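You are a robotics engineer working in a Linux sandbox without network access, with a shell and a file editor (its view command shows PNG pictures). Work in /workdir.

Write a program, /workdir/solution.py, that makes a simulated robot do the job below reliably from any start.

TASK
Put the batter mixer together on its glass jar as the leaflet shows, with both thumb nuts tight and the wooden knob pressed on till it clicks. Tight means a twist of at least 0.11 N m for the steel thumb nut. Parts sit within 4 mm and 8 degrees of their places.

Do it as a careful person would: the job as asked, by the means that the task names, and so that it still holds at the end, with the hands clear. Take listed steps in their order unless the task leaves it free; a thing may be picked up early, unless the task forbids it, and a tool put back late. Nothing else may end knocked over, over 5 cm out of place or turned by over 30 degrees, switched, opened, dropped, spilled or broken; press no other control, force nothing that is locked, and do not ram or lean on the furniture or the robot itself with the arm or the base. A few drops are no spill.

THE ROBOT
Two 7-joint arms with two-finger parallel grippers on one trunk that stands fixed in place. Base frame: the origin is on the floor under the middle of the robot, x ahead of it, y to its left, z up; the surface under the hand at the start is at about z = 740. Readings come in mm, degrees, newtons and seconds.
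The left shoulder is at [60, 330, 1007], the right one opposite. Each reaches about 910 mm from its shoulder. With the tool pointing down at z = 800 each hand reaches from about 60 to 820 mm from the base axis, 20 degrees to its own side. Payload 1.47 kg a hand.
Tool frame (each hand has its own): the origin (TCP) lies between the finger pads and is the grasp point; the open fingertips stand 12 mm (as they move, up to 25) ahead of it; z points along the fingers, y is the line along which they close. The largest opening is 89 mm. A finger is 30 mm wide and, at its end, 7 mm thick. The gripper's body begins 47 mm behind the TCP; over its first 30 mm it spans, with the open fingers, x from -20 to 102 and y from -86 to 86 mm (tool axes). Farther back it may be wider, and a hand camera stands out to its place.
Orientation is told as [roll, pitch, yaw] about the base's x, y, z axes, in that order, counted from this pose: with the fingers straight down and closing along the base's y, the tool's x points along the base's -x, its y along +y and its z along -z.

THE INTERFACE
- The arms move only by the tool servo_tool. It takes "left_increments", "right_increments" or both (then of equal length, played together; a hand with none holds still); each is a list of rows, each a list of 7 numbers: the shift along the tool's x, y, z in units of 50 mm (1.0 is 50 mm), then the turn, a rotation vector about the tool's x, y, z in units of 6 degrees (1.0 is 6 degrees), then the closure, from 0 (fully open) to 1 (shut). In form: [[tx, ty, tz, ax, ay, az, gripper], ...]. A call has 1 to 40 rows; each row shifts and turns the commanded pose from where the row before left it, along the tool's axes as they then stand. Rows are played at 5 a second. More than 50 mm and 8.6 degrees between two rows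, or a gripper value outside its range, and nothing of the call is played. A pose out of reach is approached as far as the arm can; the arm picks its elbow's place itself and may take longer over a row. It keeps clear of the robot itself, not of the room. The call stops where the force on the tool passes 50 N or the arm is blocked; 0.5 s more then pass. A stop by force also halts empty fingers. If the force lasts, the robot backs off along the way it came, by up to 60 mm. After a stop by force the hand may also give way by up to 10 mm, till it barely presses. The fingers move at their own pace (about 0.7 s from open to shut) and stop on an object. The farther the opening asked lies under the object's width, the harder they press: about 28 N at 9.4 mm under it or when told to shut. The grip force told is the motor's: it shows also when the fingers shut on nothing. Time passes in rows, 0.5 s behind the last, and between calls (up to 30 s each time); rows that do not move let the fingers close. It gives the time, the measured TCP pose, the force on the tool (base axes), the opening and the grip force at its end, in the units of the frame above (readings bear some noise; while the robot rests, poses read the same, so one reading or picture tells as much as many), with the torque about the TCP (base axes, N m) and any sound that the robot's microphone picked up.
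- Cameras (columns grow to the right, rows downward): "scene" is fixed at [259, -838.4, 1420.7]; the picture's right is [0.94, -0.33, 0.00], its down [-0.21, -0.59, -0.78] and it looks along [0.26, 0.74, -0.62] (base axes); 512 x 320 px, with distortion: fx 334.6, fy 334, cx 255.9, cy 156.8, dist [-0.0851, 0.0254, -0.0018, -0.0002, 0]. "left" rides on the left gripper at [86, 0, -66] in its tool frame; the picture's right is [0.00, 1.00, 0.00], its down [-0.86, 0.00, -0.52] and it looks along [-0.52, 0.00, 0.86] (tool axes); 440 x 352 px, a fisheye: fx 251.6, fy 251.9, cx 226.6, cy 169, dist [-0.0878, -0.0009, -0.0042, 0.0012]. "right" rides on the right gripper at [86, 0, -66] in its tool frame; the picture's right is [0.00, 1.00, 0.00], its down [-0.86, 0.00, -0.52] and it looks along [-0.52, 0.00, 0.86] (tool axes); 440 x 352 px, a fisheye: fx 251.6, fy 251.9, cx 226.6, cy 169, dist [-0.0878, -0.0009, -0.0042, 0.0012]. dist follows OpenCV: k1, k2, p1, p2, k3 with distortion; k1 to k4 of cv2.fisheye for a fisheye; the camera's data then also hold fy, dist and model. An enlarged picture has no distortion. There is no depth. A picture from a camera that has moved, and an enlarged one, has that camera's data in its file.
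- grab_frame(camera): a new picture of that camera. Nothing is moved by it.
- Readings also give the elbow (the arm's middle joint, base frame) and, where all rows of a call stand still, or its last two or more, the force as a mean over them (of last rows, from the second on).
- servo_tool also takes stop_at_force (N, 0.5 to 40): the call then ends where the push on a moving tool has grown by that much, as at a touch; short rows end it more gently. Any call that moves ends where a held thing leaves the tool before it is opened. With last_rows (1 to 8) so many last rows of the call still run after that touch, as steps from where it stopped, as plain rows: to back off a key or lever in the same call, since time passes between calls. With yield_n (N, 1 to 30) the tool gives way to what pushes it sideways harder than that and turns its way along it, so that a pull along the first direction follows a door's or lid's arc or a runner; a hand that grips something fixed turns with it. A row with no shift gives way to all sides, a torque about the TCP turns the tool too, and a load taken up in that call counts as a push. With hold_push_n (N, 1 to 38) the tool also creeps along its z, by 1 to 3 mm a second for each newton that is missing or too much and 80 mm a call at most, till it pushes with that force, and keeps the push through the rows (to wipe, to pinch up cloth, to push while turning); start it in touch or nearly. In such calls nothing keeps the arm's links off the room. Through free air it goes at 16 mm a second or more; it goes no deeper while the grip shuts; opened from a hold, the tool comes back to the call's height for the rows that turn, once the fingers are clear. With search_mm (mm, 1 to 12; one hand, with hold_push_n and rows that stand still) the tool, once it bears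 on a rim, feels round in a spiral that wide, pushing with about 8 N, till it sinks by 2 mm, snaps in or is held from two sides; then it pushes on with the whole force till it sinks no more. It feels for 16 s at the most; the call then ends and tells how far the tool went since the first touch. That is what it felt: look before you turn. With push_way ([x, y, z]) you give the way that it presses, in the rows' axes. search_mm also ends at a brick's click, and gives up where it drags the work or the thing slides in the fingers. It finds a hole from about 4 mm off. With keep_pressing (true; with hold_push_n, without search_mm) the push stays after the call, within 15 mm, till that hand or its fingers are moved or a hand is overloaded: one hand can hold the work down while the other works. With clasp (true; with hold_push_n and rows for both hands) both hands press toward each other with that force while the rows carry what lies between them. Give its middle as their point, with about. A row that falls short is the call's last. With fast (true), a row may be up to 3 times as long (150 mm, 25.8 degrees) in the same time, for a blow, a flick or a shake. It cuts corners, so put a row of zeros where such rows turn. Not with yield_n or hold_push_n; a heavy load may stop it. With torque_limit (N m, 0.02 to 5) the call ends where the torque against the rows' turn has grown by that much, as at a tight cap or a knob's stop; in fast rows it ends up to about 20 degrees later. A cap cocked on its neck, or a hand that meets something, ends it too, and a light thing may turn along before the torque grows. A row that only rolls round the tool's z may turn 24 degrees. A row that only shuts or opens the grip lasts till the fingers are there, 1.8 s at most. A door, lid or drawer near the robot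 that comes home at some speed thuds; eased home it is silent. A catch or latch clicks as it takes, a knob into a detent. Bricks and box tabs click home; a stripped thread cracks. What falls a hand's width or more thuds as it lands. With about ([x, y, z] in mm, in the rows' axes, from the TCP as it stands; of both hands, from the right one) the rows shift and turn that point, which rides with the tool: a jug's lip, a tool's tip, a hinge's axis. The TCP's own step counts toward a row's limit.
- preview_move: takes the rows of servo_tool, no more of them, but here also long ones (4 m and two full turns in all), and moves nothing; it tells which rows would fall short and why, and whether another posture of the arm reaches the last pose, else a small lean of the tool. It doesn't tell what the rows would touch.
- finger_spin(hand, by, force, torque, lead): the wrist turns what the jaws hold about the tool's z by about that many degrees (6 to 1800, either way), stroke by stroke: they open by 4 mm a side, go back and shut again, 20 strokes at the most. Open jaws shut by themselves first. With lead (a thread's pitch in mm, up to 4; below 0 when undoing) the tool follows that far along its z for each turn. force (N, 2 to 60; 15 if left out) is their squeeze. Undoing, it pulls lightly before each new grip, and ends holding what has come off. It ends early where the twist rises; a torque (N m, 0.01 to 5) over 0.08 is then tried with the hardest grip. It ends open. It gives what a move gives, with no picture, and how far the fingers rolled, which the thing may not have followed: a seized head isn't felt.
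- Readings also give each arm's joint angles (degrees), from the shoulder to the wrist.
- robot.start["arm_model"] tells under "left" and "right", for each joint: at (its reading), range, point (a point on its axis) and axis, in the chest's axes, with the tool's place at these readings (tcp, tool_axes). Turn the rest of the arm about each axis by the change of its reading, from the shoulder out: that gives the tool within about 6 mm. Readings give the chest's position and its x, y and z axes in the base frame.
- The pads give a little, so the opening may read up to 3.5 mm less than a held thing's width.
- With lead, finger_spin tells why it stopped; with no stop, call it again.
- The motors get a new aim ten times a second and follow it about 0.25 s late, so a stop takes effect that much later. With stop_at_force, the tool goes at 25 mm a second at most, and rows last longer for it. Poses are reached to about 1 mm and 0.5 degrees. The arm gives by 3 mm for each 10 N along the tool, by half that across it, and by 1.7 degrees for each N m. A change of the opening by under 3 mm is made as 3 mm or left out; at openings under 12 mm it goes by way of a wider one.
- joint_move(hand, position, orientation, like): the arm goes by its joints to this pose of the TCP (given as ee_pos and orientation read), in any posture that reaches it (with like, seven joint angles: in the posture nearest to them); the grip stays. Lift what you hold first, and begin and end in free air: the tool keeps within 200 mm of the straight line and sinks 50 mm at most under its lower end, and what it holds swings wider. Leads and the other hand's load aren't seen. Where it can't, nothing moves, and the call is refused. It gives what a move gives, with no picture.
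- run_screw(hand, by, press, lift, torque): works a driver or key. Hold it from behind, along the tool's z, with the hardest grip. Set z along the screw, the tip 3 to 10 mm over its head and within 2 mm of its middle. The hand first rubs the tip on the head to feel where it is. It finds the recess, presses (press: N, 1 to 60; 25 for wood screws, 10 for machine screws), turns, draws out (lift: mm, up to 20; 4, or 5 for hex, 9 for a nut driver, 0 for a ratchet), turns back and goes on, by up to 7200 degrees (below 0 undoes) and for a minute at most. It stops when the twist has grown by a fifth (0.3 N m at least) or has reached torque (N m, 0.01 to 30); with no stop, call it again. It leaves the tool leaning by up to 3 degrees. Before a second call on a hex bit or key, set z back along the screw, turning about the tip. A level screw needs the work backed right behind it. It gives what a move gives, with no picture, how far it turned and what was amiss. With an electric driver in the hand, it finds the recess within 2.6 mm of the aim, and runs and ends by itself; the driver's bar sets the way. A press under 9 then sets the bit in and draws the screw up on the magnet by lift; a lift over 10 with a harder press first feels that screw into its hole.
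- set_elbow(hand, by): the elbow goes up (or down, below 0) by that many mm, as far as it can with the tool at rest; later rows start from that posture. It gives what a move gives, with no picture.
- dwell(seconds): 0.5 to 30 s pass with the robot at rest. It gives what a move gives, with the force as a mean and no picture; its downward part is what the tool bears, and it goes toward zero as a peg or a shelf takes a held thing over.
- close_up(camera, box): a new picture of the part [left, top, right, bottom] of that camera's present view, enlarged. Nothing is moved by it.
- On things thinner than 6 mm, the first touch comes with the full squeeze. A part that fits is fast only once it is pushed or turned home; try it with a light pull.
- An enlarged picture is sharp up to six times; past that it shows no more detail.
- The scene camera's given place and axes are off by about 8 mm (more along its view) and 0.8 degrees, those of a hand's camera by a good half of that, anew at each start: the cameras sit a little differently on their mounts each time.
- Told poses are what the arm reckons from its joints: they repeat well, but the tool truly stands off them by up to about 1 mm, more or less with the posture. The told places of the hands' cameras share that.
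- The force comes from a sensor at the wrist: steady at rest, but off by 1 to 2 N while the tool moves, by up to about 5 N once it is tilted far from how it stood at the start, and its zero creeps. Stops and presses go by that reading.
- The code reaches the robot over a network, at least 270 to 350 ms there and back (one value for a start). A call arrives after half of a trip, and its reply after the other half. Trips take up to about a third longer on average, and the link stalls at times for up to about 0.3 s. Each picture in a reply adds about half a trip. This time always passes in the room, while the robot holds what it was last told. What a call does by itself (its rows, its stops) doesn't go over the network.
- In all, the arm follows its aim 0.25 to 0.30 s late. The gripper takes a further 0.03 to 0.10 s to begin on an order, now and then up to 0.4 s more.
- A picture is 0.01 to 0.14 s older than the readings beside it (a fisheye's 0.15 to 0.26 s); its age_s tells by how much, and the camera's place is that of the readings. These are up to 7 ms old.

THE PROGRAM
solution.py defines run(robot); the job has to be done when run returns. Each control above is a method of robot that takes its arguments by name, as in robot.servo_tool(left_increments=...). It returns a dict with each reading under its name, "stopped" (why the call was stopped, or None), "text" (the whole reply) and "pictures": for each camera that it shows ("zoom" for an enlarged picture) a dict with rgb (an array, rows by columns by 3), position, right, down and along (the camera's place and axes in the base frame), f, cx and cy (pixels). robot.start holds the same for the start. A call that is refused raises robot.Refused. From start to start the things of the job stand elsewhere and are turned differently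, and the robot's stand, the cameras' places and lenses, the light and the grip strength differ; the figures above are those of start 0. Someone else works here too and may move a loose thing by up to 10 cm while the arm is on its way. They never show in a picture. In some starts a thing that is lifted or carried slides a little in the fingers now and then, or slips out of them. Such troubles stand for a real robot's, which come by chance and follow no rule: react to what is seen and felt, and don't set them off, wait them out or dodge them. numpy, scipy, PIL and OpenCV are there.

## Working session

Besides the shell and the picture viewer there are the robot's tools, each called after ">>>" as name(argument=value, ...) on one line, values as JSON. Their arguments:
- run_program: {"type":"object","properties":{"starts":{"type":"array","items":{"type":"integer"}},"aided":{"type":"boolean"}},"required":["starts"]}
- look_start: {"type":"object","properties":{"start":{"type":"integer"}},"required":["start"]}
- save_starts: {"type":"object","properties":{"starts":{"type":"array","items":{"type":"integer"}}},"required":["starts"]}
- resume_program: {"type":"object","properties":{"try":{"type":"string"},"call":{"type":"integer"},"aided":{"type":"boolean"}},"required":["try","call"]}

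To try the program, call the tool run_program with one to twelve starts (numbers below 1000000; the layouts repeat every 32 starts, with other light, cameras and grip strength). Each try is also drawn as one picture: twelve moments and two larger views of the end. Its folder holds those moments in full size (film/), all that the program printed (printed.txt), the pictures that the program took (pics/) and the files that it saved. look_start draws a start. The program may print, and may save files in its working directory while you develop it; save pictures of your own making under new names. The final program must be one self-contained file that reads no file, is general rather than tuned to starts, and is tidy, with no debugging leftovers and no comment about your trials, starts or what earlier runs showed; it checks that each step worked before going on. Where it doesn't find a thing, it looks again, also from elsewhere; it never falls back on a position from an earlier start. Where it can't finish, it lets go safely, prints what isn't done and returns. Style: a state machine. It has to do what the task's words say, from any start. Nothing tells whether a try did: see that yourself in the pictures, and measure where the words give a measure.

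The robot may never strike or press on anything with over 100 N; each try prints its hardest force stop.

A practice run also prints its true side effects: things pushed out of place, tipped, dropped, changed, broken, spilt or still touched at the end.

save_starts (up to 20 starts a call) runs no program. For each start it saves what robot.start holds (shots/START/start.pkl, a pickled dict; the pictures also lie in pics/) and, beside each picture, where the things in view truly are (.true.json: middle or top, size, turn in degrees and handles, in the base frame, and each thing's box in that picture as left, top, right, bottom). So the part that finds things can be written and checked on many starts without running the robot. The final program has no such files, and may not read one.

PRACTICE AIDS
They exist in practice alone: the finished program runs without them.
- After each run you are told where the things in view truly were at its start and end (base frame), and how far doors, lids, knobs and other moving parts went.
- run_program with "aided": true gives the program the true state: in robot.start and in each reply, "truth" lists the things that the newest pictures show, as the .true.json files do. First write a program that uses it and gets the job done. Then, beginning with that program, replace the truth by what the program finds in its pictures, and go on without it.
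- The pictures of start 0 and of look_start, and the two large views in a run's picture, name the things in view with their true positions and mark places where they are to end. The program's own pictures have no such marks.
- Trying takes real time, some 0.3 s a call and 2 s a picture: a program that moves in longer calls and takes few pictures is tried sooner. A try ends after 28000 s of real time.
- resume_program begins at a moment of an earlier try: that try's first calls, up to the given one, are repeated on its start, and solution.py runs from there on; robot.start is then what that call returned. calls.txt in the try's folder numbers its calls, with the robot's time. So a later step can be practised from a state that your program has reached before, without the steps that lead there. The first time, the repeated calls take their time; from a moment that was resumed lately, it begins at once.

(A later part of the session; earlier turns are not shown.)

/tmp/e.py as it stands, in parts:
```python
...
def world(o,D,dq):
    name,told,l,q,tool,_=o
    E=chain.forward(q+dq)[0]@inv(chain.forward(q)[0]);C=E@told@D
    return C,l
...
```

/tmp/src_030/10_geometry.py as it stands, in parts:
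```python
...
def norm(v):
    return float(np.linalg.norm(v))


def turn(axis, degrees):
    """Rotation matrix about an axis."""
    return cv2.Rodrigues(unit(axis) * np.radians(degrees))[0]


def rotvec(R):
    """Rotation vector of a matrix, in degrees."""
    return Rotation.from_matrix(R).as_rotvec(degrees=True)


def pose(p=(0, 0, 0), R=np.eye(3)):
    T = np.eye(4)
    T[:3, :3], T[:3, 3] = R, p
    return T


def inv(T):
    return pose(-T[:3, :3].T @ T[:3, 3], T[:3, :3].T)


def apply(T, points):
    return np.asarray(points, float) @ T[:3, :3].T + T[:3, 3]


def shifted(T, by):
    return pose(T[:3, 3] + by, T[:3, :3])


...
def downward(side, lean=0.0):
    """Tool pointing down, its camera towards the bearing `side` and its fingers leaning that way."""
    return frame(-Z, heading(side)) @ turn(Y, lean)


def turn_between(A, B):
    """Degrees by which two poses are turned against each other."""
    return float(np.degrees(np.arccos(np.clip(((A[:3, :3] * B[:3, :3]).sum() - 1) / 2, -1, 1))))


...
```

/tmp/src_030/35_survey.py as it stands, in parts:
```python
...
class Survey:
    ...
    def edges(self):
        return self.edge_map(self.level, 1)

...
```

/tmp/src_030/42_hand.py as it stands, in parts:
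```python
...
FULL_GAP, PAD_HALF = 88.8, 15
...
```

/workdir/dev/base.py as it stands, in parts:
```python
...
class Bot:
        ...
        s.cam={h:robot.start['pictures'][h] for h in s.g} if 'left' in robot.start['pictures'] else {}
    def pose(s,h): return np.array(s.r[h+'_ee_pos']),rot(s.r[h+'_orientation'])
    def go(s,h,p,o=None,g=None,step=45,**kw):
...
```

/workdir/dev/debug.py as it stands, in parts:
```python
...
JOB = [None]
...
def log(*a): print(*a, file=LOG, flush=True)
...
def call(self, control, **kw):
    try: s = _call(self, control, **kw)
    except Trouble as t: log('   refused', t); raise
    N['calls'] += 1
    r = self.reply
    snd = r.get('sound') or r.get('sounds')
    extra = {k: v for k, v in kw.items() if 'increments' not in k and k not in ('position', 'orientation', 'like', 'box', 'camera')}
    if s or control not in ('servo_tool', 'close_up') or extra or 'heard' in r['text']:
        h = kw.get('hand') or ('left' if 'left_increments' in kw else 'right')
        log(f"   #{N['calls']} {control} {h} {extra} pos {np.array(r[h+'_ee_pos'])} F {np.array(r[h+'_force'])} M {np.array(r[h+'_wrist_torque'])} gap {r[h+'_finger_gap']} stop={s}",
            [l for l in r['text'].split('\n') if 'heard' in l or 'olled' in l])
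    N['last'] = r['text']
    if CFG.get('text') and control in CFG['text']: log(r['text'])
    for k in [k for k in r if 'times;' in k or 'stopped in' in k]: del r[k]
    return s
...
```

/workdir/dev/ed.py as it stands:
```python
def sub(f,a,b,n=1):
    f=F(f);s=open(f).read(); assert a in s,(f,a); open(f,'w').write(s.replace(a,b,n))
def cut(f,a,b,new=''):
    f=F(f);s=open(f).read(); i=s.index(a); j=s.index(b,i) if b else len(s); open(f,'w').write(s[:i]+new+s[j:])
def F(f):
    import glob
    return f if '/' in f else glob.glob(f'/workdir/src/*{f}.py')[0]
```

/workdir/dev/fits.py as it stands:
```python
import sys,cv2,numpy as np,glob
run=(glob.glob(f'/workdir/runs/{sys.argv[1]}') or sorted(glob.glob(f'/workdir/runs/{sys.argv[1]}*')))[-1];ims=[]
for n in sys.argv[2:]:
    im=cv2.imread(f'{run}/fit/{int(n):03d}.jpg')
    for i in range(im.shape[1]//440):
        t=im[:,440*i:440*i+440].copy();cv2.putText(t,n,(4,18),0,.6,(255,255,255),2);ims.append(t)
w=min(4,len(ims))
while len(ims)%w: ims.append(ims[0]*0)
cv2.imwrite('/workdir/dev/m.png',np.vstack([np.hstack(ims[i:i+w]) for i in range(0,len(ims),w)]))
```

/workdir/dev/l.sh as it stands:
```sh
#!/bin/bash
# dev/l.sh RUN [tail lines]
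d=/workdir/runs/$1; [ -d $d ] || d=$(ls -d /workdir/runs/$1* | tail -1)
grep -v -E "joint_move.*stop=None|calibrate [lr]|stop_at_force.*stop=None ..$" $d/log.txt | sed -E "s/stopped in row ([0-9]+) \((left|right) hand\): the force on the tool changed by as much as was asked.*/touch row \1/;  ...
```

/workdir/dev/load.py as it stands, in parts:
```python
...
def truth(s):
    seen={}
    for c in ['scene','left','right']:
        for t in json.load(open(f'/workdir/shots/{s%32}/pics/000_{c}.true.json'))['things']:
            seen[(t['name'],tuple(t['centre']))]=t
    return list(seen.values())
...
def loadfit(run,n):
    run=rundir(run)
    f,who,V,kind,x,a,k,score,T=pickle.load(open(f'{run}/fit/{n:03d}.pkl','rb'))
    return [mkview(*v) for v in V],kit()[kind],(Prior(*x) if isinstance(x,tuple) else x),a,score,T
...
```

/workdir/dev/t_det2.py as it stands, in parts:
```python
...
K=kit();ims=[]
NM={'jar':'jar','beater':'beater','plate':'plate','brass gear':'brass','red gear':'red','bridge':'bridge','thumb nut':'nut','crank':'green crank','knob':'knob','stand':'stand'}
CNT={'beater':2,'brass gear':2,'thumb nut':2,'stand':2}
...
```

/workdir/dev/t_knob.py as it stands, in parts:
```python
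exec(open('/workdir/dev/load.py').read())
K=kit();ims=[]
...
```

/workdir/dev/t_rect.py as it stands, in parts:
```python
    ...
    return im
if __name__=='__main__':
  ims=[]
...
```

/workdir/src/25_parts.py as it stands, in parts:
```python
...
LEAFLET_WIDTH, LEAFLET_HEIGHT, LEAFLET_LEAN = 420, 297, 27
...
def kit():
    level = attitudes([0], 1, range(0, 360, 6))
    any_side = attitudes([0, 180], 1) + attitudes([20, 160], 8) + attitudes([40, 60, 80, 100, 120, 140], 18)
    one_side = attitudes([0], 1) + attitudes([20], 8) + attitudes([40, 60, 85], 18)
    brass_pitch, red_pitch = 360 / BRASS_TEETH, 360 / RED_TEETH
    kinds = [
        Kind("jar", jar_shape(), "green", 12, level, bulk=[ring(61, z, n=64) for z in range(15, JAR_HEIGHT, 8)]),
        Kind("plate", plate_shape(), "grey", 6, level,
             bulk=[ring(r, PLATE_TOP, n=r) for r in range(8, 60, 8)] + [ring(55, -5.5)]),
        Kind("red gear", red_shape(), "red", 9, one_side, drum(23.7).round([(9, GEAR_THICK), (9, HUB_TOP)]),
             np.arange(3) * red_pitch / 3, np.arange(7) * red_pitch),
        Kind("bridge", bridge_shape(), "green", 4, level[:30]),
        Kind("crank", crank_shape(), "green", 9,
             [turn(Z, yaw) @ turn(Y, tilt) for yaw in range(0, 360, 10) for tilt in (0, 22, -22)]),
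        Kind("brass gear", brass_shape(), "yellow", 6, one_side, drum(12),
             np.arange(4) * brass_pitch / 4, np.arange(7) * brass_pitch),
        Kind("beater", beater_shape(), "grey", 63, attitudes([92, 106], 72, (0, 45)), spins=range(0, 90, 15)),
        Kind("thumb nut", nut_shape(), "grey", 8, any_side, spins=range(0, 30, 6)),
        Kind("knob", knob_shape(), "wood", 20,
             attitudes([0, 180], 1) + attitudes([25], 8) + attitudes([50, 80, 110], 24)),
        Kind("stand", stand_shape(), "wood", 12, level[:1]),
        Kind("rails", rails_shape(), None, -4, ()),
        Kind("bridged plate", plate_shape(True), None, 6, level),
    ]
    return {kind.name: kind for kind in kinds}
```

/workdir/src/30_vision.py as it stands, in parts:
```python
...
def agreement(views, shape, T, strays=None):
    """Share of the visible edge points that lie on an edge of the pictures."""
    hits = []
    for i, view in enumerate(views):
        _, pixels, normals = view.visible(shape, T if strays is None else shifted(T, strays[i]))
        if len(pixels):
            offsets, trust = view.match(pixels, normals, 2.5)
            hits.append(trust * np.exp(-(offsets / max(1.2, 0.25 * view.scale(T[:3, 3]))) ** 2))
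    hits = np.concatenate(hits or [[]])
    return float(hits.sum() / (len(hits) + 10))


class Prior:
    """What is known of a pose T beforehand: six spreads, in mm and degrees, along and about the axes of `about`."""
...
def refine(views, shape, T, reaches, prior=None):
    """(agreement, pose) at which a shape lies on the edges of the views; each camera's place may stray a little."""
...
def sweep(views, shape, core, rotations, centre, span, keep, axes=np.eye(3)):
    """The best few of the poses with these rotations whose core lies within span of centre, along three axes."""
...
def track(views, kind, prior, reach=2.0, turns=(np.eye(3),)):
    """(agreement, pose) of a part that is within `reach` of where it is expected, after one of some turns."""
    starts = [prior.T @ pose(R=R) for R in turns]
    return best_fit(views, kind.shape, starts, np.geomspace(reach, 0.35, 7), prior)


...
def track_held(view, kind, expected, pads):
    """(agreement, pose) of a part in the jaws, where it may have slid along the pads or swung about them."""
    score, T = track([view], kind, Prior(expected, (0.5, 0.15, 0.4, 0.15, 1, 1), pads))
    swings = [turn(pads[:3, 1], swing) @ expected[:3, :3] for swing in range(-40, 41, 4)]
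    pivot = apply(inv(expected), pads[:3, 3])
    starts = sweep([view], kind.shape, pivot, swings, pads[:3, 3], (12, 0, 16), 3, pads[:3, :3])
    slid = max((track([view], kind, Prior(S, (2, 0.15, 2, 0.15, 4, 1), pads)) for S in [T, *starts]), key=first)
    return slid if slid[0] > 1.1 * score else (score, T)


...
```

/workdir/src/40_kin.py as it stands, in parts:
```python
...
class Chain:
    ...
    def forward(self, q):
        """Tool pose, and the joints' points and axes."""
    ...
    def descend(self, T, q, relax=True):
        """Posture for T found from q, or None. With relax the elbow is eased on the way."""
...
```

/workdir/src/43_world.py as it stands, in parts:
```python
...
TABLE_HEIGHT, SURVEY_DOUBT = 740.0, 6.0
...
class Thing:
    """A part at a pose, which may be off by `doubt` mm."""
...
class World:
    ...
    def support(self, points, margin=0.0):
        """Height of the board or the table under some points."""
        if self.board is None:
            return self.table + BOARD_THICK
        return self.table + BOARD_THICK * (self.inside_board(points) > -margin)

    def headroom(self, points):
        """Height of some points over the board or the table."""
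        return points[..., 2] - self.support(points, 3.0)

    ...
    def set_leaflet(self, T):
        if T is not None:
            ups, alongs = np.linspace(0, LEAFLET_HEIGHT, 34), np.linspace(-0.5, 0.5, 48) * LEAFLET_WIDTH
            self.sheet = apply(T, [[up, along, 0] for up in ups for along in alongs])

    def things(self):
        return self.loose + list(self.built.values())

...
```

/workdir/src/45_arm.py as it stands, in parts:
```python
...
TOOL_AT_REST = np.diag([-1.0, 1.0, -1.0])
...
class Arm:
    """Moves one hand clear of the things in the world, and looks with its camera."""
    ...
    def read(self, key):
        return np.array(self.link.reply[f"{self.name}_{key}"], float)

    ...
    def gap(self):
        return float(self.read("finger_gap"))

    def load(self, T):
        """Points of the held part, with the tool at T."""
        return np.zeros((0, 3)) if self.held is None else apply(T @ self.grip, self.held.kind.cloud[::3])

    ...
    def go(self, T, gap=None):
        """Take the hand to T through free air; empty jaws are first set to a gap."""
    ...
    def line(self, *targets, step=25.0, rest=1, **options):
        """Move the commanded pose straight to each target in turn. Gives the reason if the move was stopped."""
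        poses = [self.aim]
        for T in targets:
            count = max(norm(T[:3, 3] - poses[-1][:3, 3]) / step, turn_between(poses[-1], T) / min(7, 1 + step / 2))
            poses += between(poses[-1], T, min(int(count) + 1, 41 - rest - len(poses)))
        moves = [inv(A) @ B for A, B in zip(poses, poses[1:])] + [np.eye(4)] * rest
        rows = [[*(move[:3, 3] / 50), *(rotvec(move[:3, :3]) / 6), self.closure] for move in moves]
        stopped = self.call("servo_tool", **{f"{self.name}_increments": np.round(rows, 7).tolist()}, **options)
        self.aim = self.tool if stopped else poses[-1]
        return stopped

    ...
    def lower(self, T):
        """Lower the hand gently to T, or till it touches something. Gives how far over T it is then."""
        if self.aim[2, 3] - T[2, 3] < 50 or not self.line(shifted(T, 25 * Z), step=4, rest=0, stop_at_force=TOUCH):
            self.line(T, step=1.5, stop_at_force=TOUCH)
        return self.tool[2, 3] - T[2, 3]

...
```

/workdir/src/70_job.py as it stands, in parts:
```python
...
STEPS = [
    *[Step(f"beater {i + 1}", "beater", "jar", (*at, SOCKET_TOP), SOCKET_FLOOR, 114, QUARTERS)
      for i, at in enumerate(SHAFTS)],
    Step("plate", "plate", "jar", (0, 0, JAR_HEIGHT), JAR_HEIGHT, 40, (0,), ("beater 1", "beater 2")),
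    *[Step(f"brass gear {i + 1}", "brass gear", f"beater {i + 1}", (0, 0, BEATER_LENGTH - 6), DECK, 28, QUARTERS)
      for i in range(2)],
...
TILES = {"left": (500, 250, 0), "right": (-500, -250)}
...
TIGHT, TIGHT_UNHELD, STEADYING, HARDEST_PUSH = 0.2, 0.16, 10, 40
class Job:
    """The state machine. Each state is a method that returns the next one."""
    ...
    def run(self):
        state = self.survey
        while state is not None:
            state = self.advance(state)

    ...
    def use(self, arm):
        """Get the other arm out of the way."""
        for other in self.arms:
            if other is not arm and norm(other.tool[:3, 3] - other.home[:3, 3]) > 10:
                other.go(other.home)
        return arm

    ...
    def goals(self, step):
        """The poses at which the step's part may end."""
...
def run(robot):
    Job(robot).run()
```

```bash
cd /workdir && cat > dev/dry.py <<'EOF'
"""Planning-only dry run with ideal perception. usage: dry.py seed start..."""
exec(open('/workdir/dev/load.py').read())
import traceback
NAME={'wire beater':'beater','cream gear plate':'plate','small brass gear':'brass gear','large red gear':'red gear','green bridge':'bridge','green crank':'crank','steel thumb nut':'thumb nut','wooden crank knob':'knob','glass mixer jar':'jar'}
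class Fake:
    class Refused(Exception): pass
    def __init__(s,start): s.start=start;s.n=0;s.t=0;s.width={}
    def bind(s,job):
        s.job=job;s.arm={a.name:a for a in job.arms};s.q={a.name:a.joints for a in job.arms};s.T={a.name:a.tool for a in job.arms};s.cmd=dict(s.T);s.gap={n:88.8 for n in s.T}
        s.off={n:inv(s.arm[n].chain.forward(s.q[n])[0])@s.T[n] for n in s.T}
    def reply(s):
        s.n+=1;r={'stopped':None,'pictures':{}}
        for n,T in s.T.items():
            r[n+'_ee_pos']=T[:3,3];r[n+'_orientation']=Rotation.from_matrix(T[:3,:3]@TOOL_AT_REST).as_euler('xyz',degrees=True);r[n+'_joint angles']=s.q[n];r[n+'_finger_gap']=s.gap[n]
        return r
    def servo_tool(s,**k):
        n='left' if 'left_increments' in k else 'right';rows=k[n+'_increments'];assert 1<=len(rows)<=40
        for r in rows:
            r=np.array(r);assert norm(r[:3])<=1.0001 and norm(r[3:6])*6<=8.6,r
            s.cmd[n]=s.cmd[n]@pose(r[:3]*50,turn(r[3:6],norm(r[3:6])*6));q=s.arm[n].chain.descend(s.cmd[n],s.q[n],relax=False);s.t+=.2
            if q is not None: s.q[n],s.T[n]=q,s.cmd[n]
        s.cmd[n]=s.T[n];g=88.8*(1-rows[-1][6]);s.t+=1
        if g>s.width.get(n,0): s.width[n]=0
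        s.gap[n]=max(g,s.width.get(n,0));return s.reply()
    def joint_move(s,hand,position,orientation,like):
        s.T[hand]=s.cmd[hand]=pose(position,Rotation.from_euler('xyz',orientation,degrees=True).as_matrix()@TOOL_AT_REST);s.q[hand]=np.array(like);s.t+=4;return s.reply()
def layout(start,rng,w):
    tr=truth(start);b=[t for t in tr if 'board' in t['name']][0];w.board=pose([*b['centre'][:2],752])
    jar=np.array([t for t in tr if 'jar' in t['name']][0]['centre'])
    w.built['jar']=Thing(kit()['jar'],pose([*jar[:2],752],turn(Z,-90)))
    far=max(t['centre'][0]+30 for t in tr if 'board' not in t['name'] and abs(t['centre'][1]-jar[1])<240)
    w.set_leaflet(pose([max(far,jar[0]+rng.uniform(200,240)),jar[1]+rng.uniform(-30,30),740],turn(Y,LEAFLET_LEAN-90)))
    for y in (255,172): w.loose.append(Thing(kit()['stand'],pose([jar[0]+90,jar[1]+y,752])))
    for t in sorted(tr,key=lambda t:t['tilt']>10):
        if NAME.get(t['name'],'jar')=='jar': continue
        k=kit()[NAME[t['name']]];mid=(k.shape.edges[:,0].min(0)+k.shape.edges[:,0].max(0))/2*[0,0,1];best=None
        tree=cKDTree(np.vstack([x.cloud for x in w.things()]))
        for _ in range(60):
            R=turn(Z,t['yaw']) if t['tilt']<3 else turn(Z,rng.uniform(0,360))@turn(Y,t['tilt'])@turn(Z,(45*(t['tilt']<101) if k.name=='beater' else 0 if k.name=='crank' else rng.uniform(0,360)))
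            T=pose(t['centre']-R@mid,R);c=apply(T,k.cloud);sc=min(tree.query(c)[0].min()-2,0)-max(0,abs(w.headroom(c).min())-1.5)*(k.name!='bridge')
            if best is None or sc>best[0]: best=(sc,T)
            if sc==0: break
        T=best[1];T=shifted(T,Z*max(0,-(apply(T,k.cloud)[:,2]-w.support(apply(T,k.cloud))).min()))
        w.loose.append(Thing(k,T))
        if k.name=='bridge': w.loose.append(Thing(kit()['rails'],T))
def survey(s):
    if s.surveys==0:
        for arm in s.arms:
            s.use(arm)
            for row,y in enumerate(TILES[arm.name]):
                for x in (265,515,765)[::1-2*(row%2)]:
                    eye=np.array([np.clip(x,400,600),np.clip(y,-450,450),1160.0]);R=downward(0,16+np.degrees(np.arctan2(x-eye[0],400)));arm.go(pose(eye-R@arm.mount[:3,3],R),FULL_GAP)
        layout(START,RNG,s.world)
        for t in s.world.things(): t.doubt=SURVEY_DOUBT
    s.surveys+=1;return s.calibrate
def ideal(views,kind,*a,**k): return 1.0,[t for t in JOB.world.loose if t.kind is kind and norm(t.core-a[0])<1][0].T
recognise=identify=ideal
calibrate=lambda kind,S:(np.eye(4),np.zeros(7),S[0][2],0);agreement=lambda *a:1.0
seek=lambda views,kind,prior,*a:(1.0,prior.T)
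track_held=lambda view,kind,E,pads:(1.0,E)
Arm.look=lambda s,*a:setattr(s.link.robot,'n',s.link.robot.n+1)
_take=Job.take
def take(s,arm,grasp,spread): s.link.robot.width[arm.name]=grasp.width;_take(s,arm,grasp,spread)
def locate(s,views,label):
    part,step=s.world.built[label],[x for x in STEPS if x.label==label][0];return 1.0,min(s.goals(step),key=lambda g:turn_between(g,part.T))
def screw(s,arm,nut,gap,torque): s.fastened=True;NOTE.append('held' if torque==TIGHT else 'UNHELD')
def bear(s,T,force,enough=None): s.lower(T);s.link.sounds='snap';return force
Job.survey,Job.take,Job.locate,Job.screw_down,Arm.bear_down=survey,take,locate,screw,bear
_rec=Job.recover
def recover(s,t):
    NOTE.append(f"!!{s.step.label}:{'.'.join(f.name for f in traceback.extract_tb(t.__traceback__)[1:3])}:{t}");s.troubles+=1
    return None if s.troubles>3 else s.choose
Job.recover=recover
_adv=Job.advance
def advance(s,state):
    if state.__name__=='park': NOTE.append('park:'+s.step.label)
    if state.__name__=='pick' and s.grasp.width==5.8: NOTE.append('pin')
    return _adv(s,state)
Job.advance=advance
_print=print;print=lambda *a,**k:None
def dry(start,seed):
    global START,RNG,JOB,NOTE
    START,RNG,NOTE=start,np.random.default_rng([seed,start]),[];t=time.time()
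    r=Fake(pickle.load(open(f'/workdir/shots/{start}/start.pkl','rb')));JOB=Job(r);r.bind(JOB)
    try: JOB.run()
    except Exception: NOTE.append(traceback.format_exc())
    _print(start,seed,'OK ' if not JOB.todo else 'FAIL '+JOB.step.label,f'calls {r.n} t {r.t:.0f} cpu {time.time()-t:.0f}',NOTE,flush=True)
if __name__=='__main__':
    for s in sys.argv[2:]: dry(int(s),int(sys.argv[1]))
EOF
export OMP_NUM_THREADS=1 OPENBLAS_NUM_THREADS=1; (timeout 550 python3 dev/dry.py 0 1 3 4 7 > /tmp/dry_a.txt 2>&1 &) ; timeout 550 python3 dev/dry.py 0 11 2 17 23 > /tmp/dry_b.txt 2>&1; sleep 20; cat /tmp/dry_a.txt /tmp/dry_b.txt
```

```text
1 0 FAIL beater 1 calls 118 t 233 cpu 15 ['!!beater 1:pick.take:the jaws did not get hold of the beater', '!!beater 1:pick.take:the jaws did not get hold of the beater', '!!beater 1:pick.take:the jaws did not get hold of the beater', '!!beater 1:pick.take:the jaws did not get hold of the beater']
3 0 FAIL beater 1 calls 123 t 245 cpu 14 ['!!beater 1:pick.take:the jaws did not get hold of the beater', '!!beater 1:pick.take:the jaws did not get hold of the beater', '!!beater 1:pick.take:the jaws did not get hold of the beater', '!!beater 1:pick.take:the jaws did not get hold of the beater']
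4 0 FAIL beater 1 calls 128 t 251 cpu 13 ['!!beater 1:pick.take:the jaws did not get hold of the beater', '!!beater 1:pick.take:the jaws did not get hold of the beater', '!!beater 1:pick.take:the jaws did not get hold of the beater', '!!beater 1:pick.take:the jaws did not get hold of the beater']
7 0 FAIL beater 1 calls 124 t 252 cpu 14 ['!!beater 1:pick.take:the jaws did not get hold of the beater', '!!beater 1:pick.take:the jaws did not get hold of the beater', '!!beater 1:pick.take:the jaws did not get hold of the beater', '!!beater 1:pick.take:the jaws did not get hold of the beater']
11 0 FAIL beater 1 calls 124 t 255 cpu 15 ['pin', '!!beater 1:pick.take:the jaws did not get hold of the beater', 'pin', '!!beater 1:pick.take:the jaws did not get hold of the beater', 'pin', '!!beater 1:pick.take:the jaws did not get hold of the beater', 'pin', '!!beater 1:pick.take:the jaws did not get hold of the beater']
2 0 FAIL beater 1 calls 120 t 239 cpu 14 ['!!beater 1:pick.take:the jaws did not get hold of the beater', '!!beater 1:pick.take:the jaws did not get hold of the beater', '!!beater 1:pick.take:the jaws did not get hold of the beater', '!!beater 1:pick.take:the jaws did not get hold of the beater']
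17 0 FAIL beater 1 calls 125 t 252 cpu 13 ['!!beater 1:pick.take:the jaws did not get hold of the beater', '!!beater 1:pick.take:the jaws did not get hold of the beater', '!!beater 1:pick.take:the jaws did not get hold of the beater', '!!beater 1:pick.take:the jaws did not get hold of the beater']
23 0 FAIL beater 1 calls 121 t 250 cpu 16 ['!!beater 1:pick.take:the jaws did not get hold of the beater', '!!beater 1:pick.take:the jaws did not get hold of the beater', '!!beater 1:pick.take:the jaws did not get hold of the beater', '!!beater 1:pick.take:the jaws did not get hold of the beater']
```

```bash
cd /workdir && python3 - <<'EOF'
exec(open('/workdir/dev/ed.py').read())
sub('/workdir/dev/dry.py',"if g>s.width.get(n,0): s.width[n]=0","if g>s.gap[n]+1: s.width[n]=0")
EOF
export OMP_NUM_THREADS=1 OPENBLAS_NUM_THREADS=1; timeout 550 python3 dev/dry.py 0 1 3 4 7 > /tmp/dry_a.txt 2>&1 & timeout 550 python3 dev/dry.py 0 11 2 17 23 > /tmp/dry_b.txt 2>&1; wait; cat /tmp/dry_a.txt /tmp/dry_b.txt
```

```text
1 0 FAIL beater 1 calls 99 t 214 cpu 18 ['Traceback (most recent call last):\n  File "/workdir/dev/dry.py", line 85, in dry\n    try: JOB.run()\n         ~~~~~~~^^\n  File "/workdir/src/70_job.py", line 53, in run\n    state = self.advance(state)\n  File "/workdir/dev/dry.py", line 78, in advance\n    return _adv(s,state)\n  File "/workdir/src/70_job.py", line 57, in advance\n    return state()\n  File "/workdir/src/70_job.py", line 408, in fit\n    self.inspect(arm, (step.on, *step.over))\n    ~~~~~~~~~~~~^^^^^^^^^^^^^^^^^^^^^^^^^^^^\n  File "/workdir/src/70_job.py", line 212, in inspect\n    score, T = max((score, T), recognise(wide, kind, base.core, (14, 14, 3)), key=first)\n                               ~~~~~~~~~^^^^^^^^^^^^^^^^^^^^^^^^^^^^^^^^^^^^\n  File "/workdir/dev/dry.py",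 line 56, in ideal\n    def ideal(views,kind,*a,**k): return 1.0,[t for t in JOB.world.loose if t.kind is kind and norm(t.core-a[0])<1][0].T\n                                             ~~~~~~~~~~~~~~~~~~~~~~~~~~~~~~~~~~~~~~~~~~~~~~~~~~~~~~~~~~~~~~~~~~~~~~^^^\nIndexError: list index out of range\n']
3 0 FAIL beater 1 calls 100 t 216 cpu 16 ['Traceback (most recent call last):\n  File "/workdir/dev/dry.py", line 85, in dry\n    try: JOB.run()\n         ~~~~~~~^^\n  File "/workdir/src/70_job.py", line 53, in run\n    state = self.advance(state)\n  File "/workdir/dev/dry.py", line 78, in advance\n    return _adv(s,state)\n  File "/workdir/src/70_job.py", line 57, in advance\n    return state()\n  File "/workdir/src/70_job.py", line 408, in fit\n    self.inspect(arm, (step.on, *step.over))\n    ~~~~~~~~~~~~^^^^^^^^^^^^^^^^^^^^^^^^^^^^\n  File "/workdir/src/70_job.py", line 212, in inspect\n    score, T = max((score, T), recognise(wide, kind, base.core, (14, 14, 3)), key=first)\n                               ~~~~~~~~~^^^^^^^^^^^^^^^^^^^^^^^^^^^^^^^^^^^^\n  File "/workdir/dev/dry.py", line 56, in ideal\n    def ideal(views,kind,*a,**k): return 1.0,[t for t in JOB.world.loose if t.kind is kind and norm(t.core-a[0])<1][0].T\n                                             ~~~~~~~~~~~~~~~~~~~~~~~~~~~~~~~~~~~~~~~~~~~~~~~~~~~~~~~~~~~~~~~~~~~~~~^^^\nIndexError: list index out of range\n']
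4 0 FAIL beater 1 calls 99 t 207 cpu 18 ['Traceback (most recent call last):\n  File "/workdir/dev/dry.py", line 85, in dry\n    try: JOB.run()\n         ~~~~~~~^^\n  File "/workdir/src/70_job.py", line 53, in run\n    state = self.advance(state)\n  File "/workdir/dev/dry.py", line 78, in advance\n    return _adv(s,state)\n  File "/workdir/src/70_job.py", line 57, in advance\n    return state()\n  File "/workdir/src/70_job.py", line 408, in fit\n    self.inspect(arm, (step.on, *step.over))\n    ~~~~~~~~~~~~^^^^^^^^^^^^^^^^^^^^^^^^^^^^\n  File "/workdir/src/70_job.py", line 212, in inspect\n    score, T = max((score, T), recognise(wide, kind, base.core, (14, 14, 3)), key=first)\n                               ~~~~~~~~~^^^^^^^^^^^^^^^^^^^^^^^^^^^^^^^^^^^^\n  File "/workdir/dev/dry.py", line 56, in ideal\n    def ideal(views,kind,*a,**k): return 1.0,[t for t in JOB.world.loose if t.kind is kind and norm(t.core-a[0])<1][0].T\n                                             ~~~~~~~~~~~~~~~~~~~~~~~~~~~~~~~~~~~~~~~~~~~~~~~~~~~~~~~~~~~~~~~~~~~~~~^^^\nIndexError: list index out of range\n']
7 0 FAIL beater 1 calls 101 t 218 cpu 17 ['Traceback (most recent call last):\n  File "/workdir/dev/dry.py", line 85, in dry\n    try: JOB.run()\n         ~~~~~~~^^\n  File "/workdir/src/70_job.py", line 53, in run\n    state = self.advance(state)\n  File "/workdir/dev/dry.py", line 78, in advance\n    return _adv(s,state)\n  File "/workdir/src/70_job.py", line 57, in advance\n    return state()\n  File "/workdir/src/70_job.py", line 408, in fit\n    self.inspect(arm, (step.on, *step.over))\n    ~~~~~~~~~~~~^^^^^^^^^^^^^^^^^^^^^^^^^^^^\n  File "/workdir/src/70_job.py", line 212, in inspect\n    score, T = max((score, T), recognise(wide, kind, base.core, (14, 14, 3)), key=first)\n                               ~~~~~~~~~^^^^^^^^^^^^^^^^^^^^^^^^^^^^^^^^^^^^\n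  File "/workdir/dev/dry.py", line 56, in ideal\n    def ideal(views,kind,*a,**k): return 1.0,[t for t in JOB.world.loose if t.kind is kind and norm(t.core-a[0])<1][0].T\n                                             ~~~~~~~~~~~~~~~~~~~~~~~~~~~~~~~~~~~~~~~~~~~~~~~~~~~~~~~~~~~~~~~~~~~~~~^^^\nIndexError: list index out of range\n']
11 0 FAIL beater 1 calls 97 t 205 cpu 15 ['pin', 'Traceback (most recent call last):\n  File "/workdir/dev/dry.py", line 85, in dry\n    try: JOB.run()\n         ~~~~~~~^^\n  File "/workdir/src/70_job.py", line 53, in run\n    state = self.advance(state)\n  File "/workdir/dev/dry.py", line 78, in advance\n    return _adv(s,state)\n  File "/workdir/src/70_job.py", line 57, in advance\n    return state()\n  File "/workdir/src/70_job.py", line 408, in fit\n    self.inspect(arm, (step.on, *step.over))\n    ~~~~~~~~~~~~^^^^^^^^^^^^^^^^^^^^^^^^^^^^\n  File "/workdir/src/70_job.py", line 212, in inspect\n    score, T = max((score, T), recognise(wide, kind, base.core, (14, 14, 3)), key=first)\n                               ~~~~~~~~~^^^^^^^^^^^^^^^^^^^^^^^^^^^^^^^^^^^^\n  File "/workdir/dev/dry.py", line 56, in ideal\n    def ideal(views,kind,*a,**k): return 1.0,[t for t in JOB.world.loose if t.kind is kind and norm(t.core-a[0])<1][0].T\n                                             ~~~~~~~~~~~~~~~~~~~~~~~~~~~~~~~~~~~~~~~~~~~~~~~~~~~~~~~~~~~~~~~~~~~~~~^^^\nIndexError: list index out of range\n']
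2 0 FAIL beater 1 calls 97 t 212 cpu 15 ['Traceback (most recent call last):\n  File "/workdir/dev/dry.py", line 85, in dry\n    try: JOB.run()\n         ~~~~~~~^^\n  File "/workdir/src/70_job.py", line 53, in run\n    state = self.advance(state)\n  File "/workdir/dev/dry.py", line 78, in advance\n    return _adv(s,state)\n  File "/workdir/src/70_job.py", line 57, in advance\n    return state()\n  File "/workdir/src/70_job.py", line 408, in fit\n    self.inspect(arm, (step.on, *step.over))\n    ~~~~~~~~~~~~^^^^^^^^^^^^^^^^^^^^^^^^^^^^\n  File "/workdir/src/70_job.py", line 212, in inspect\n    score, T = max((score, T), recognise(wide, kind, base.core, (14, 14, 3)), key=first)\n                               ~~~~~~~~~^^^^^^^^^^^^^^^^^^^^^^^^^^^^^^^^^^^^\n  File "/workdir/dev/dry.py", line 56, in ideal\n    def ideal(views,kind,*a,**k): return 1.0,[t for t in JOB.world.loose if t.kind is kind and norm(t.core-a[0])<1][0].T\n                                             ~~~~~~~~~~~~~~~~~~~~~~~~~~~~~~~~~~~~~~~~~~~~~~~~~~~~~~~~~~~~~~~~~~~~~~^^^\nIndexError: list index out of range\n']
17 0 FAIL beater 1 calls 104 t 220 cpu 16 ['Traceback (most recent call last):\n  File "/workdir/dev/dry.py", line 85, in dry\n    try: JOB.run()\n         ~~~~~~~^^\n  File "/workdir/src/70_job.py", line 53, in run\n    state = self.advance(state)\n  File "/workdir/dev/dry.py", line 78, in advance\n    return _adv(s,state)\n  File "/workdir/src/70_job.py", line 57, in advance\n    return state()\n  File "/workdir/src/70_job.py", line 408, in fit\n    self.inspect(arm, (step.on, *step.over))\n    ~~~~~~~~~~~~^^^^^^^^^^^^^^^^^^^^^^^^^^^^\n  File "/workdir/src/70_job.py", line 212, in inspect\n    score, T = max((score, T), recognise(wide, kind, base.core, (14, 14, 3)), key=first)\n                               ~~~~~~~~~^^^^^^^^^^^^^^^^^^^^^^^^^^^^^^^^^^^^\n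  File "/workdir/dev/dry.py", line 56, in ideal\n    def ideal(views,kind,*a,**k): return 1.0,[t for t in JOB.world.loose if t.kind is kind and norm(t.core-a[0])<1][0].T\n                                             ~~~~~~~~~~~~~~~~~~~~~~~~~~~~~~~~~~~~~~~~~~~~~~~~~~~~~~~~~~~~~~~~~~~~~~^^^\nIndexError: list index out of range\n']
23 0 FAIL beater 1 calls 100 t 216 cpu 18 ['Traceback (most recent call last):\n  File "/workdir/dev/dry.py", line 85, in dry\n    try: JOB.run()\n         ~~~~~~~^^\n  File "/workdir/src/70_job.py", line 53, in run\n    state = self.advance(state)\n  File "/workdir/dev/dry.py", line 78, in advance\n    return _adv(s,state)\n  File "/workdir/src/70_job.py", line 57, in advance\n    return state()\n  File "/workdir/src/70_job.py", line 408, in fit\n    self.inspect(arm, (step.on, *step.over))\n    ~~~~~~~~~~~~^^^^^^^^^^^^^^^^^^^^^^^^^^^^\n  File "/workdir/src/70_job.py", line 212, in inspect\n    score, T = max((score, T), recognise(wide, kind, base.core, (14, 14, 3)), key=first)\n                               ~~~~~~~~~^^^^^^^^^^^^^^^^^^^^^^^^^^^^^^^^^^^^\n  File "/workdir/dev/dry.py", line 56, in ideal\n    def ideal(views,kind,*a,**k): return 1.0,[t for t in JOB.world.loose if t.kind is kind and norm(t.core-a[0])<1][0].T\n                                             ~~~~~~~~~~~~~~~~~~~~~~~~~~~~~~~~~~~~~~~~~~~~~~~~~~~~~~~~~~~~~~~~~~~~~~^^^\nIndexError: list index out of range\n']
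```

```bash
cd /workdir && python3 - <<'EOF'
exec(open('/workdir/dev/ed.py').read())
sub('/workdir/dev/dry.py',"JOB.world.loose if t.kind is kind","JOB.world.things() if t.kind is kind")
sub('/workdir/dev/dry.py',"NOTE.append(traceback.format_exc())","NOTE.append(traceback.format_exc()[-260:])")
EOF
export OMP_NUM_THREADS=1 OPENBLAS_NUM_THREADS=1; timeout 550 python3 dev/dry.py 0 1 3 4 7 > /tmp/dry_a.txt 2>&1 & timeout 550 python3 dev/dry.py 0 11 2 17 23 > /tmp/dry_b.txt 2>&1; wait; cat /tmp/dry_a.txt /tmp/dry_b.txt | cut -c1-600
```

```text
1 0 OK  calls 522 t 1018 cpu 99 ['held', 'held']
3 0 OK  calls 520 t 1012 cpu 80 ['held', 'held']
4 0 OK  calls 513 t 972 cpu 73 ['held', 'held']
7 0 OK  calls 528 t 1017 cpu 81 ['held', 'held']
11 0 OK  calls 518 t 968 cpu 81 ['pin', 'held', 'held']
2 0 OK  calls 528 t 1050 cpu 83 ['held', 'held']
17 0 OK  calls 537 t 1030 cpu 77 ['held', 'held']
23 0 OK  calls 585 t 1180 cpu 100 ['park:brass gear 2', 'park:brass gear 2', 'held', 'held']
```

```bash
cd /workdir && export OMP_NUM_THREADS=1 OPENBLAS_NUM_THREADS=1; (python3 dev/dry.py 0 5 12 13 14 15 16 20 27 28 29 31 0 > /tmp/dry_a.txt 2>&1 &) ; (python3 dev/dry.py 0 6 8 9 10 18 19 21 22 24 25 26 30 > /tmp/dry_b.txt 2>&1 &); dev/l.sh 030_start3 2000 190 | grep -B14 -A14 "does not sit in the jaws"; echo ----; dev/l.sh 030_start10 2000 190 | grep -B10 -A10 "nut does not sit"; echo; dev/l.sh 030_start3 2000 190 | grep -B4 -A6 "not where it seemed"
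```

```text
 #181 off left [-1.37 -1.47 -0.02] 0.4 at [491.27 447.07 900.62]
 fit39 identify l plate a=0.76 core [483.72 445.54 763.87] tilt 0.1 yaw 26.4
 fit40 identify l stand a=0.50 core [504.81 374.31 763.63] tilt 0.7 yaw -0.3
== #186 t=440 real=612 plate: plan
 plan left cost 1.5 gcost 1.1 tilt 0 side 71 pitch 0 g [0. 9. 33.] room 30.0 open 11 2.5s
== #186 t=440 real=616 plate: pick
 fit41 take l plate a=0.73 core [484.1 445.63 764.01] tilt 0.1 yaw 26.5 d [0.38 0.1 0.13] r [-0.05 0.03 0.08]
 fit42 held l plate a=0.65 core [485.09 445.8 808.81] d [0.53 -0.04 0.52] r [0.19 -0.28 1.28]
== #196 t=465 real=639 plate: fit
 fit43 inspect l jar a=0.49 core [414.2 119.76 763.87] tilt 0.2 yaw -89.9 d [1.01 -1.12 -0.79] r [-0.04 -0.12 0.04]
 fit44 inspect l jar a=0.49 core [414.21 119.84 763.9 ] tilt 0.2 yaw -90.3
 fit45 locate l beater a=0.53 core [398.15 145.26 823.08] tilt 0.2 yaw -89.6 d [0.47 -0.03 0.21] r [-0.09 0.17 0.25]
 fit46 locate l beater a=0.54 core [398.41 93.97 823.51] tilt 0.3 yaw 89.8 d [0.24 -0.12 0.64] r [-0.16 0.25 0.14]
 fit47 held l plate a=0.20 core [414.64 120.49 906.96] d [0.15 0.04 0.17] r [-0.03 -0.42 0.23]
!! ['fit', 'check_grip'] the plate does not sit in the jaws as it should
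== #206 t=485 real=674 plate: choose
== #206 t=485 real=674 plate: park
 #210 left {saf: 5} pos [301.1 43.2 796.3] F [-0.2 0.1 0.7] M [0. 0.06 -0.01] gap 10.1 stop=touch row 25
== #212 t=502 real=698 plate: find
 fit48 identify l plate a=0.72 core [292.36 45.85 763.92] tilt 0.1 yaw -105.0
 fit49 identify l crank a=0.74 core [302.39 -47.81 761.02] tilt 0.0 yaw 21.0
== #219 t=512 real=709 plate: plan
 plan left cost 1.4 gcost 1.1 tilt 0 side -45 pitch 0 g [0. 9. 33.] room 11.6 open 11 4.2s
== #219 t=512 real=714 plate: pick
 fit50 take l plate a=0.65 core [292.3 45.84 763.96] tilt 0.1 yaw -105.2 d [-0.06 -0.01 0.04] r [0.06 -0.08 -0.15]
 fit51 held l plate a=0.58 core [292.63 44.88 808.7 ] d [0.17 0. 0.22] r [0.15 0.03 0.04]
== #229 t=538 real=736 plate: fit
 fit52 inspect l jar a=0.55 core [414.31 119.91 764.09] tilt 0.1 yaw -89.9 d [-0.15 0.11 0.23] r [0.11 0.07 -0.02]
 fit53 locate l beater a=0.50 core [397.85 145.78 823.54] tilt 0.2 yaw -90.0 d [0.09 -0.43 0.44] r [0.21 -0.02 -0.34]
----
== #480 t=1188 real=1862 thumb nut 2: pick
 fit93 take r thumb nut a=0.68 core [586.57 -245.03 760.31] tilt 0.0 yaw 7.8 d [0.4 0.69 -0.01] r [-0.2 0.12 0.05]
 fit94 held r thumb nut a=0.57 core [586.8 -244.54 805.47] d [-0.03 -0.18 0.03] r [-0.01 -0.13 -0.26]
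== #492 t=1217 real=1884 thumb nut 2: fit
 fit95 inspect r plate a=0.78 core [613.52 69.85 868.01] tilt 0.0 yaw -88.9 d [-0.06 -0.82 0.22] r [-0.08 0.01 0.04]
 fit96 held r thumb nut a=0.66 core [623.13 19.88 920.56] d [-0.08 -0.03 -0.08] r [0.01 -0.36 0.2 ]
 #502 right {saf: 5} pos [623.3 19.9 921.1] F [-0.1 -0.3 0.7] M [0.05 -0.06 0. ] gap 25.9 stop=touch row 13
== #504 t=1244 real=1926 thumb nut 2: check
 fit97 inspect r plate a=0.80 core [613.37 69.6 867.84] tilt 0.1 yaw -95.3 d [0.25 -0.15 -0.17] r [-0.01 0.1 -6.33]
 fit98 locate r thumb nut a=0.45 core [621.5 20.9 905.24] tilt 0.7 yaw -29.9 d [1.89 3.77 2.34] r [-0.56 0.4 5.68]
!! ['check'] the thumb nut does not sit right
== #513 t=1258 real=1937 thumb nut 2: choose
== #513 t=1258 real=1937 thumb nut 2: check
 fit99 inspect r plate a=0.80 core [613.16 69.6 867.61] tilt 0.1 yaw -92.8 d [0.02 -0.21 -0.22] r [-0.01 -0.01 2.41]
 fit100 locate r thumb nut a=0.79 core [622.5 19.57 902.87] tilt 0.4 yaw -29.4 d [2.3 1.65 -1.09] r [-0.23 -0.3 -1.93]
== #520 t=1270 real=1947 thumb nut 2: tighten
 #530 off left [-0.53 0.15 3.93] 0.4 at [625.43 131.25 916.07]
 #531 off left [-0.53 0.25 5.27] 0.4 at [625.43 131.25 914.63]
 #532 off left [-0.43 0.25 6.05] 0.5 at [625.43 131.25 913.85]
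 #540 finger_spin right {'hand': 'right', 'by': 780, 'lead': 1.0, 'torque': 0.2} pos [623.6 19.5 919.8] F [-0.3 -0.4 0.2] M [0.03 -0.04 0.01] gap 39.2 stop=None ['fingers rolled: 780.0']
 fit101 screw_down r thumb nut a=0.75 core [623.9 18.45 901.06] tilt 0.5 yaw -28.7 d [1.78 -0.28 0.18] r [-0.09 0.75 0.68]

 fit99 locate l thumb nut a=0.73 core [425.05 170.21 897.02] tilt 0.1 yaw -137.5 d [0.24 -0. 0.24] r [-0.04 0.1 0.02]
== #485 t=1242 real=1982 thumb nut 2: choose
== #485 t=1242 real=1982 thumb nut 2: find
 fit100 identify r thumb nut a=0.21 core [302.4 -167.76 766.5 ] tilt 4.2 yaw -2.5
!! ['find', 'refute'] the thumb nut is not where it seemed to be
== #494 t=1265 real=2002 thumb nut 2: survey
 #508 off left [-1.45 0.1 -1.46] 0.3 at [310.85 91.3 1098.26]
 stock rails 420,-79; crank 300,-48; thumb nut 309,-259; knob 199,-43; stand 504,375; stand 504,290; jar 415,121; beater 399,147; beater 399,95; plate 416,120; brass gear 399,147; brass gear
== #526 t=1320 real=2055 thumb nut 2: calibrate
== #526 t=1320 real=2055 thumb nut 2: choose
== #526 t=1320 real=2055 thumb nut 2: find
```

```bash
cd /workdir && python3 dev/fits.py 030_start3 42 47 51 && python3 -c "
import cv2;print(cv2.imread('dev/m.png').shape)"
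```

```text
(440, 1320, 3)
```

View /workdir/dev/m.png

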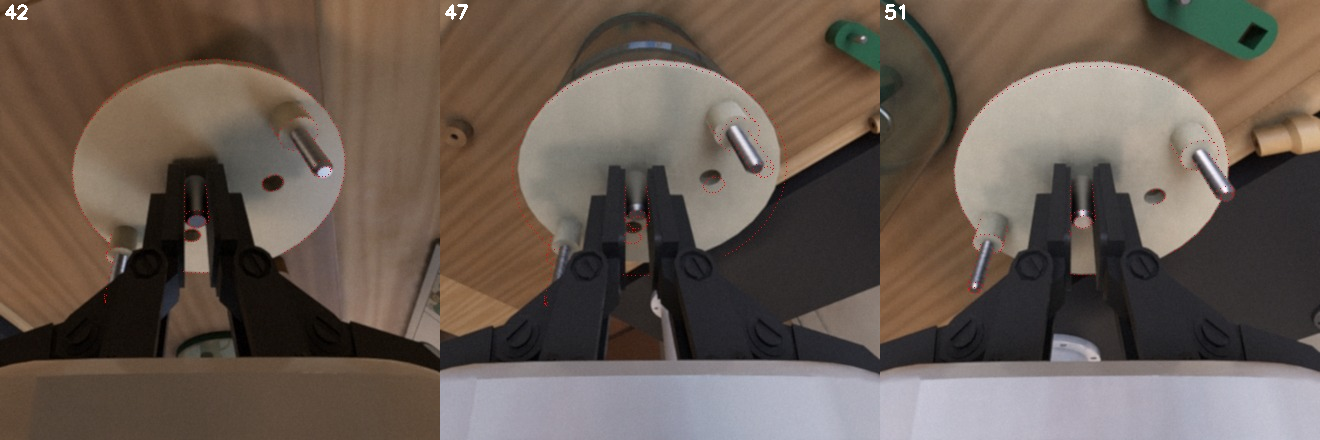

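```bash
cd /workdir && cat > /tmp/j.py <<'EOF'
exec(open('/workdir/dev/load.py').read())
V,k,E,a,score,T=loadfit('030_start3',47);v=V[0];pads=a[0];A=pads[:3,:3]
best=[]
for dz in range(-6,14,3):
  for sw in range(-16,17,4):
    S=pads@pose([0,0,dz],turn(Y,sw))@inv(pads)@E
    best.append(refine([v],k.shape,S,(6,5,4,3,2,1.5,1,.7,.5,.4)))
for s,T in sorted(best,key=lambda b:-b[0])[:4]: print('%.2f'%s,(apply(T@inv(E),pads[:3,3])-pads[:3,3])@A,rotvec(T[:3,:3]@E[:3,:3].T)@A)
print(track_held(v,k,E,pads)[0])
EOF
python3 /tmp/j.py; grep -h " held " runs/030*/log.txt | awk '{ if ($0 ~ /a=0\.[0-3]/) print }' | cut -c1-150; python3 - <<'EOF'
import glob,re,numpy as np
for f in sorted(glob.glob('/workdir/runs/030*/log.txt')):
    for l in open(f):
        m=re.search(r'held . (.*) a=(\S+) core .* d \[(.*)\] r \[(.*)\]',l)
        if m:
            d=np.array(m[3].split(),float);r=np.array(m[4].split(),float)
            if abs(d).max()>1.3 or abs(r).max()>2.5: print(f.split('/')[3],l.split()[0],m[1],m[2],d,r)
EOF
```

```text
0.61 [-1.27  0.02  5.94] [-0.22  2.18 -0.86]
0.61 [-1.27  0.02  5.95] [-0.22  2.16 -0.86]
0.61 [-1.27  0.02  5.96] [-0.21  2.13 -0.86]
0.61 [-1.27  0.02  5.96] [-0.22  2.13 -0.85]
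0.20386552747489392
  fit26 held r beater a=0.35 core [599.06  95.69 937.33] d [-0.13 -0.03  0.19] r [-0.    0.07  0.23]
  fit47 held l plate a=0.20 core [414.64 120.49 906.96] d [0.15 0.04 0.17] r [-0.03 -0.42  0.23]
  fit38 held r beater a=0.34 core [ 548.37 -107.06  931.93] d [-3.53  0.16  5.19] r [-0.05  4.37 -0.42]
  fit34 held r beater a=0.39 core [609.02 -20.53 888.36] d [-0.28  0.03 -0.24] r [0.   0.23 0.52]
030_start3 fit31 beater 0.53 [-0.17 -0.    0.89] [ 0.12 -2.69 -0.66]
030_start3 fit36 beater 0.48 [-1.12  0.03  1.69] [-0.05  4.06  0.01]
030_start3 fit55 plate 0.45 [ 0.29 -0.02  2.15] [0.09 3.19 0.54]
030_start3 fit118 crank 0.65 [-0.14  0.03  1.13] [ 0.03 -3.82  0.01]
030_start4 fit38 beater 0.34 [-3.53  0.16  5.19] [-0.05  4.37 -0.42]
```

```bash
cd /workdir && python3 - <<'EOF'
exec(open('/workdir/dev/ed.py').read())
cut('vision','    starts = sweep([view], kind.shape, pivot, swings','    return slid if','''    starts = [S for depth in (0, 6, 12)
              for S in sweep([view], kind.shape, pivot, swings, apply(pads, [0, 0, depth]), (12, 0, 5), 2, pads[:3, :3])]
    slid = max((track([view], kind, Prior(S, (3, 0.15, 3, 0.15, 4, 1), pads), 3) for S in [T, *starts]), key=first)
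''')
EOF
cat > /tmp/k.py <<'EOF'
exec(open('/workdir/dev/load.py').read())
n=0;t0=time.time()
for run in ('030_start3','030_start4','030_start7','030_start10'):
    for l in open(f'/workdir/runs/{run}/log.txt'):
        if ' held ' in l and l.split()[0].startswith('fit'):
            i=int(l.split()[0][3:]);V,k,E,a,score,T=loadfit(run,i);pads=a[0];A=pads[:3,:3]
            s,S=track_held(V[0],k,E,pads);n+=1
            if norm(apply(S,k.core)-apply(T,k.core))>.4 or turn_between(S,T)>.8: print(run,i,k.name,'%.2f -> %.2f'%(score,s),(apply(S@inv(E),pads[:3,3])-pads[:3,3])@A,rotvec(S[:3,:3]@E[:3,:3].T)@A)
print(n,(time.time()-t0)/n)
EOF
python3 /tmp/k.py; cat /tmp/dry_a.txt /tmp/dry_b.txt | cut -c1-500
```

```text
030_start3 20 beater 0.44 -> 0.49 [-3.52  0.07  2.32] [-0.02 -0.39 -0.29]
030_start3 26 beater 0.46 -> 0.51 [-0.02  0.11  2.83] [ 0.01  0.51 -0.5 ]
030_start3 36 beater 0.48 -> 0.52 [-0.64  0.    1.55] [-0.04  4.17 -0.11]
030_start3 47 plate 0.20 -> 0.61 [-1.32  0.03  6.04] [-0.15  2.08 -0.78]
030_start3 55 plate 0.45 -> 0.57 [0.19 0.01 2.56] [0.04 4.22 0.68]
030_start3 60 brass gear 0.69 -> 0.63 [-0.25  0.07  0.02] [-0.02  0.04  0.08]
030_start4 38 beater 0.34 -> 0.42 [-6.74  0.25 13.55] [ 0.05  5.93 -0.16]
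94 1.024546354374987
5 0 FAIL beater 2 calls 139 t 280 cpu 33 ['!!beater 2:hand_over.meeting:the hands find no place to meet', '!!beater 2:hand_over.meeting:the hands find no place to meet', '!!beater 2:hand_over.meeting:the hands find no place to meet', '!!beater 2:hand_over.meeting:the hands find no place to meet']
6 0 OK  calls 520 t 980 cpu 129 ['held', 'held']
```

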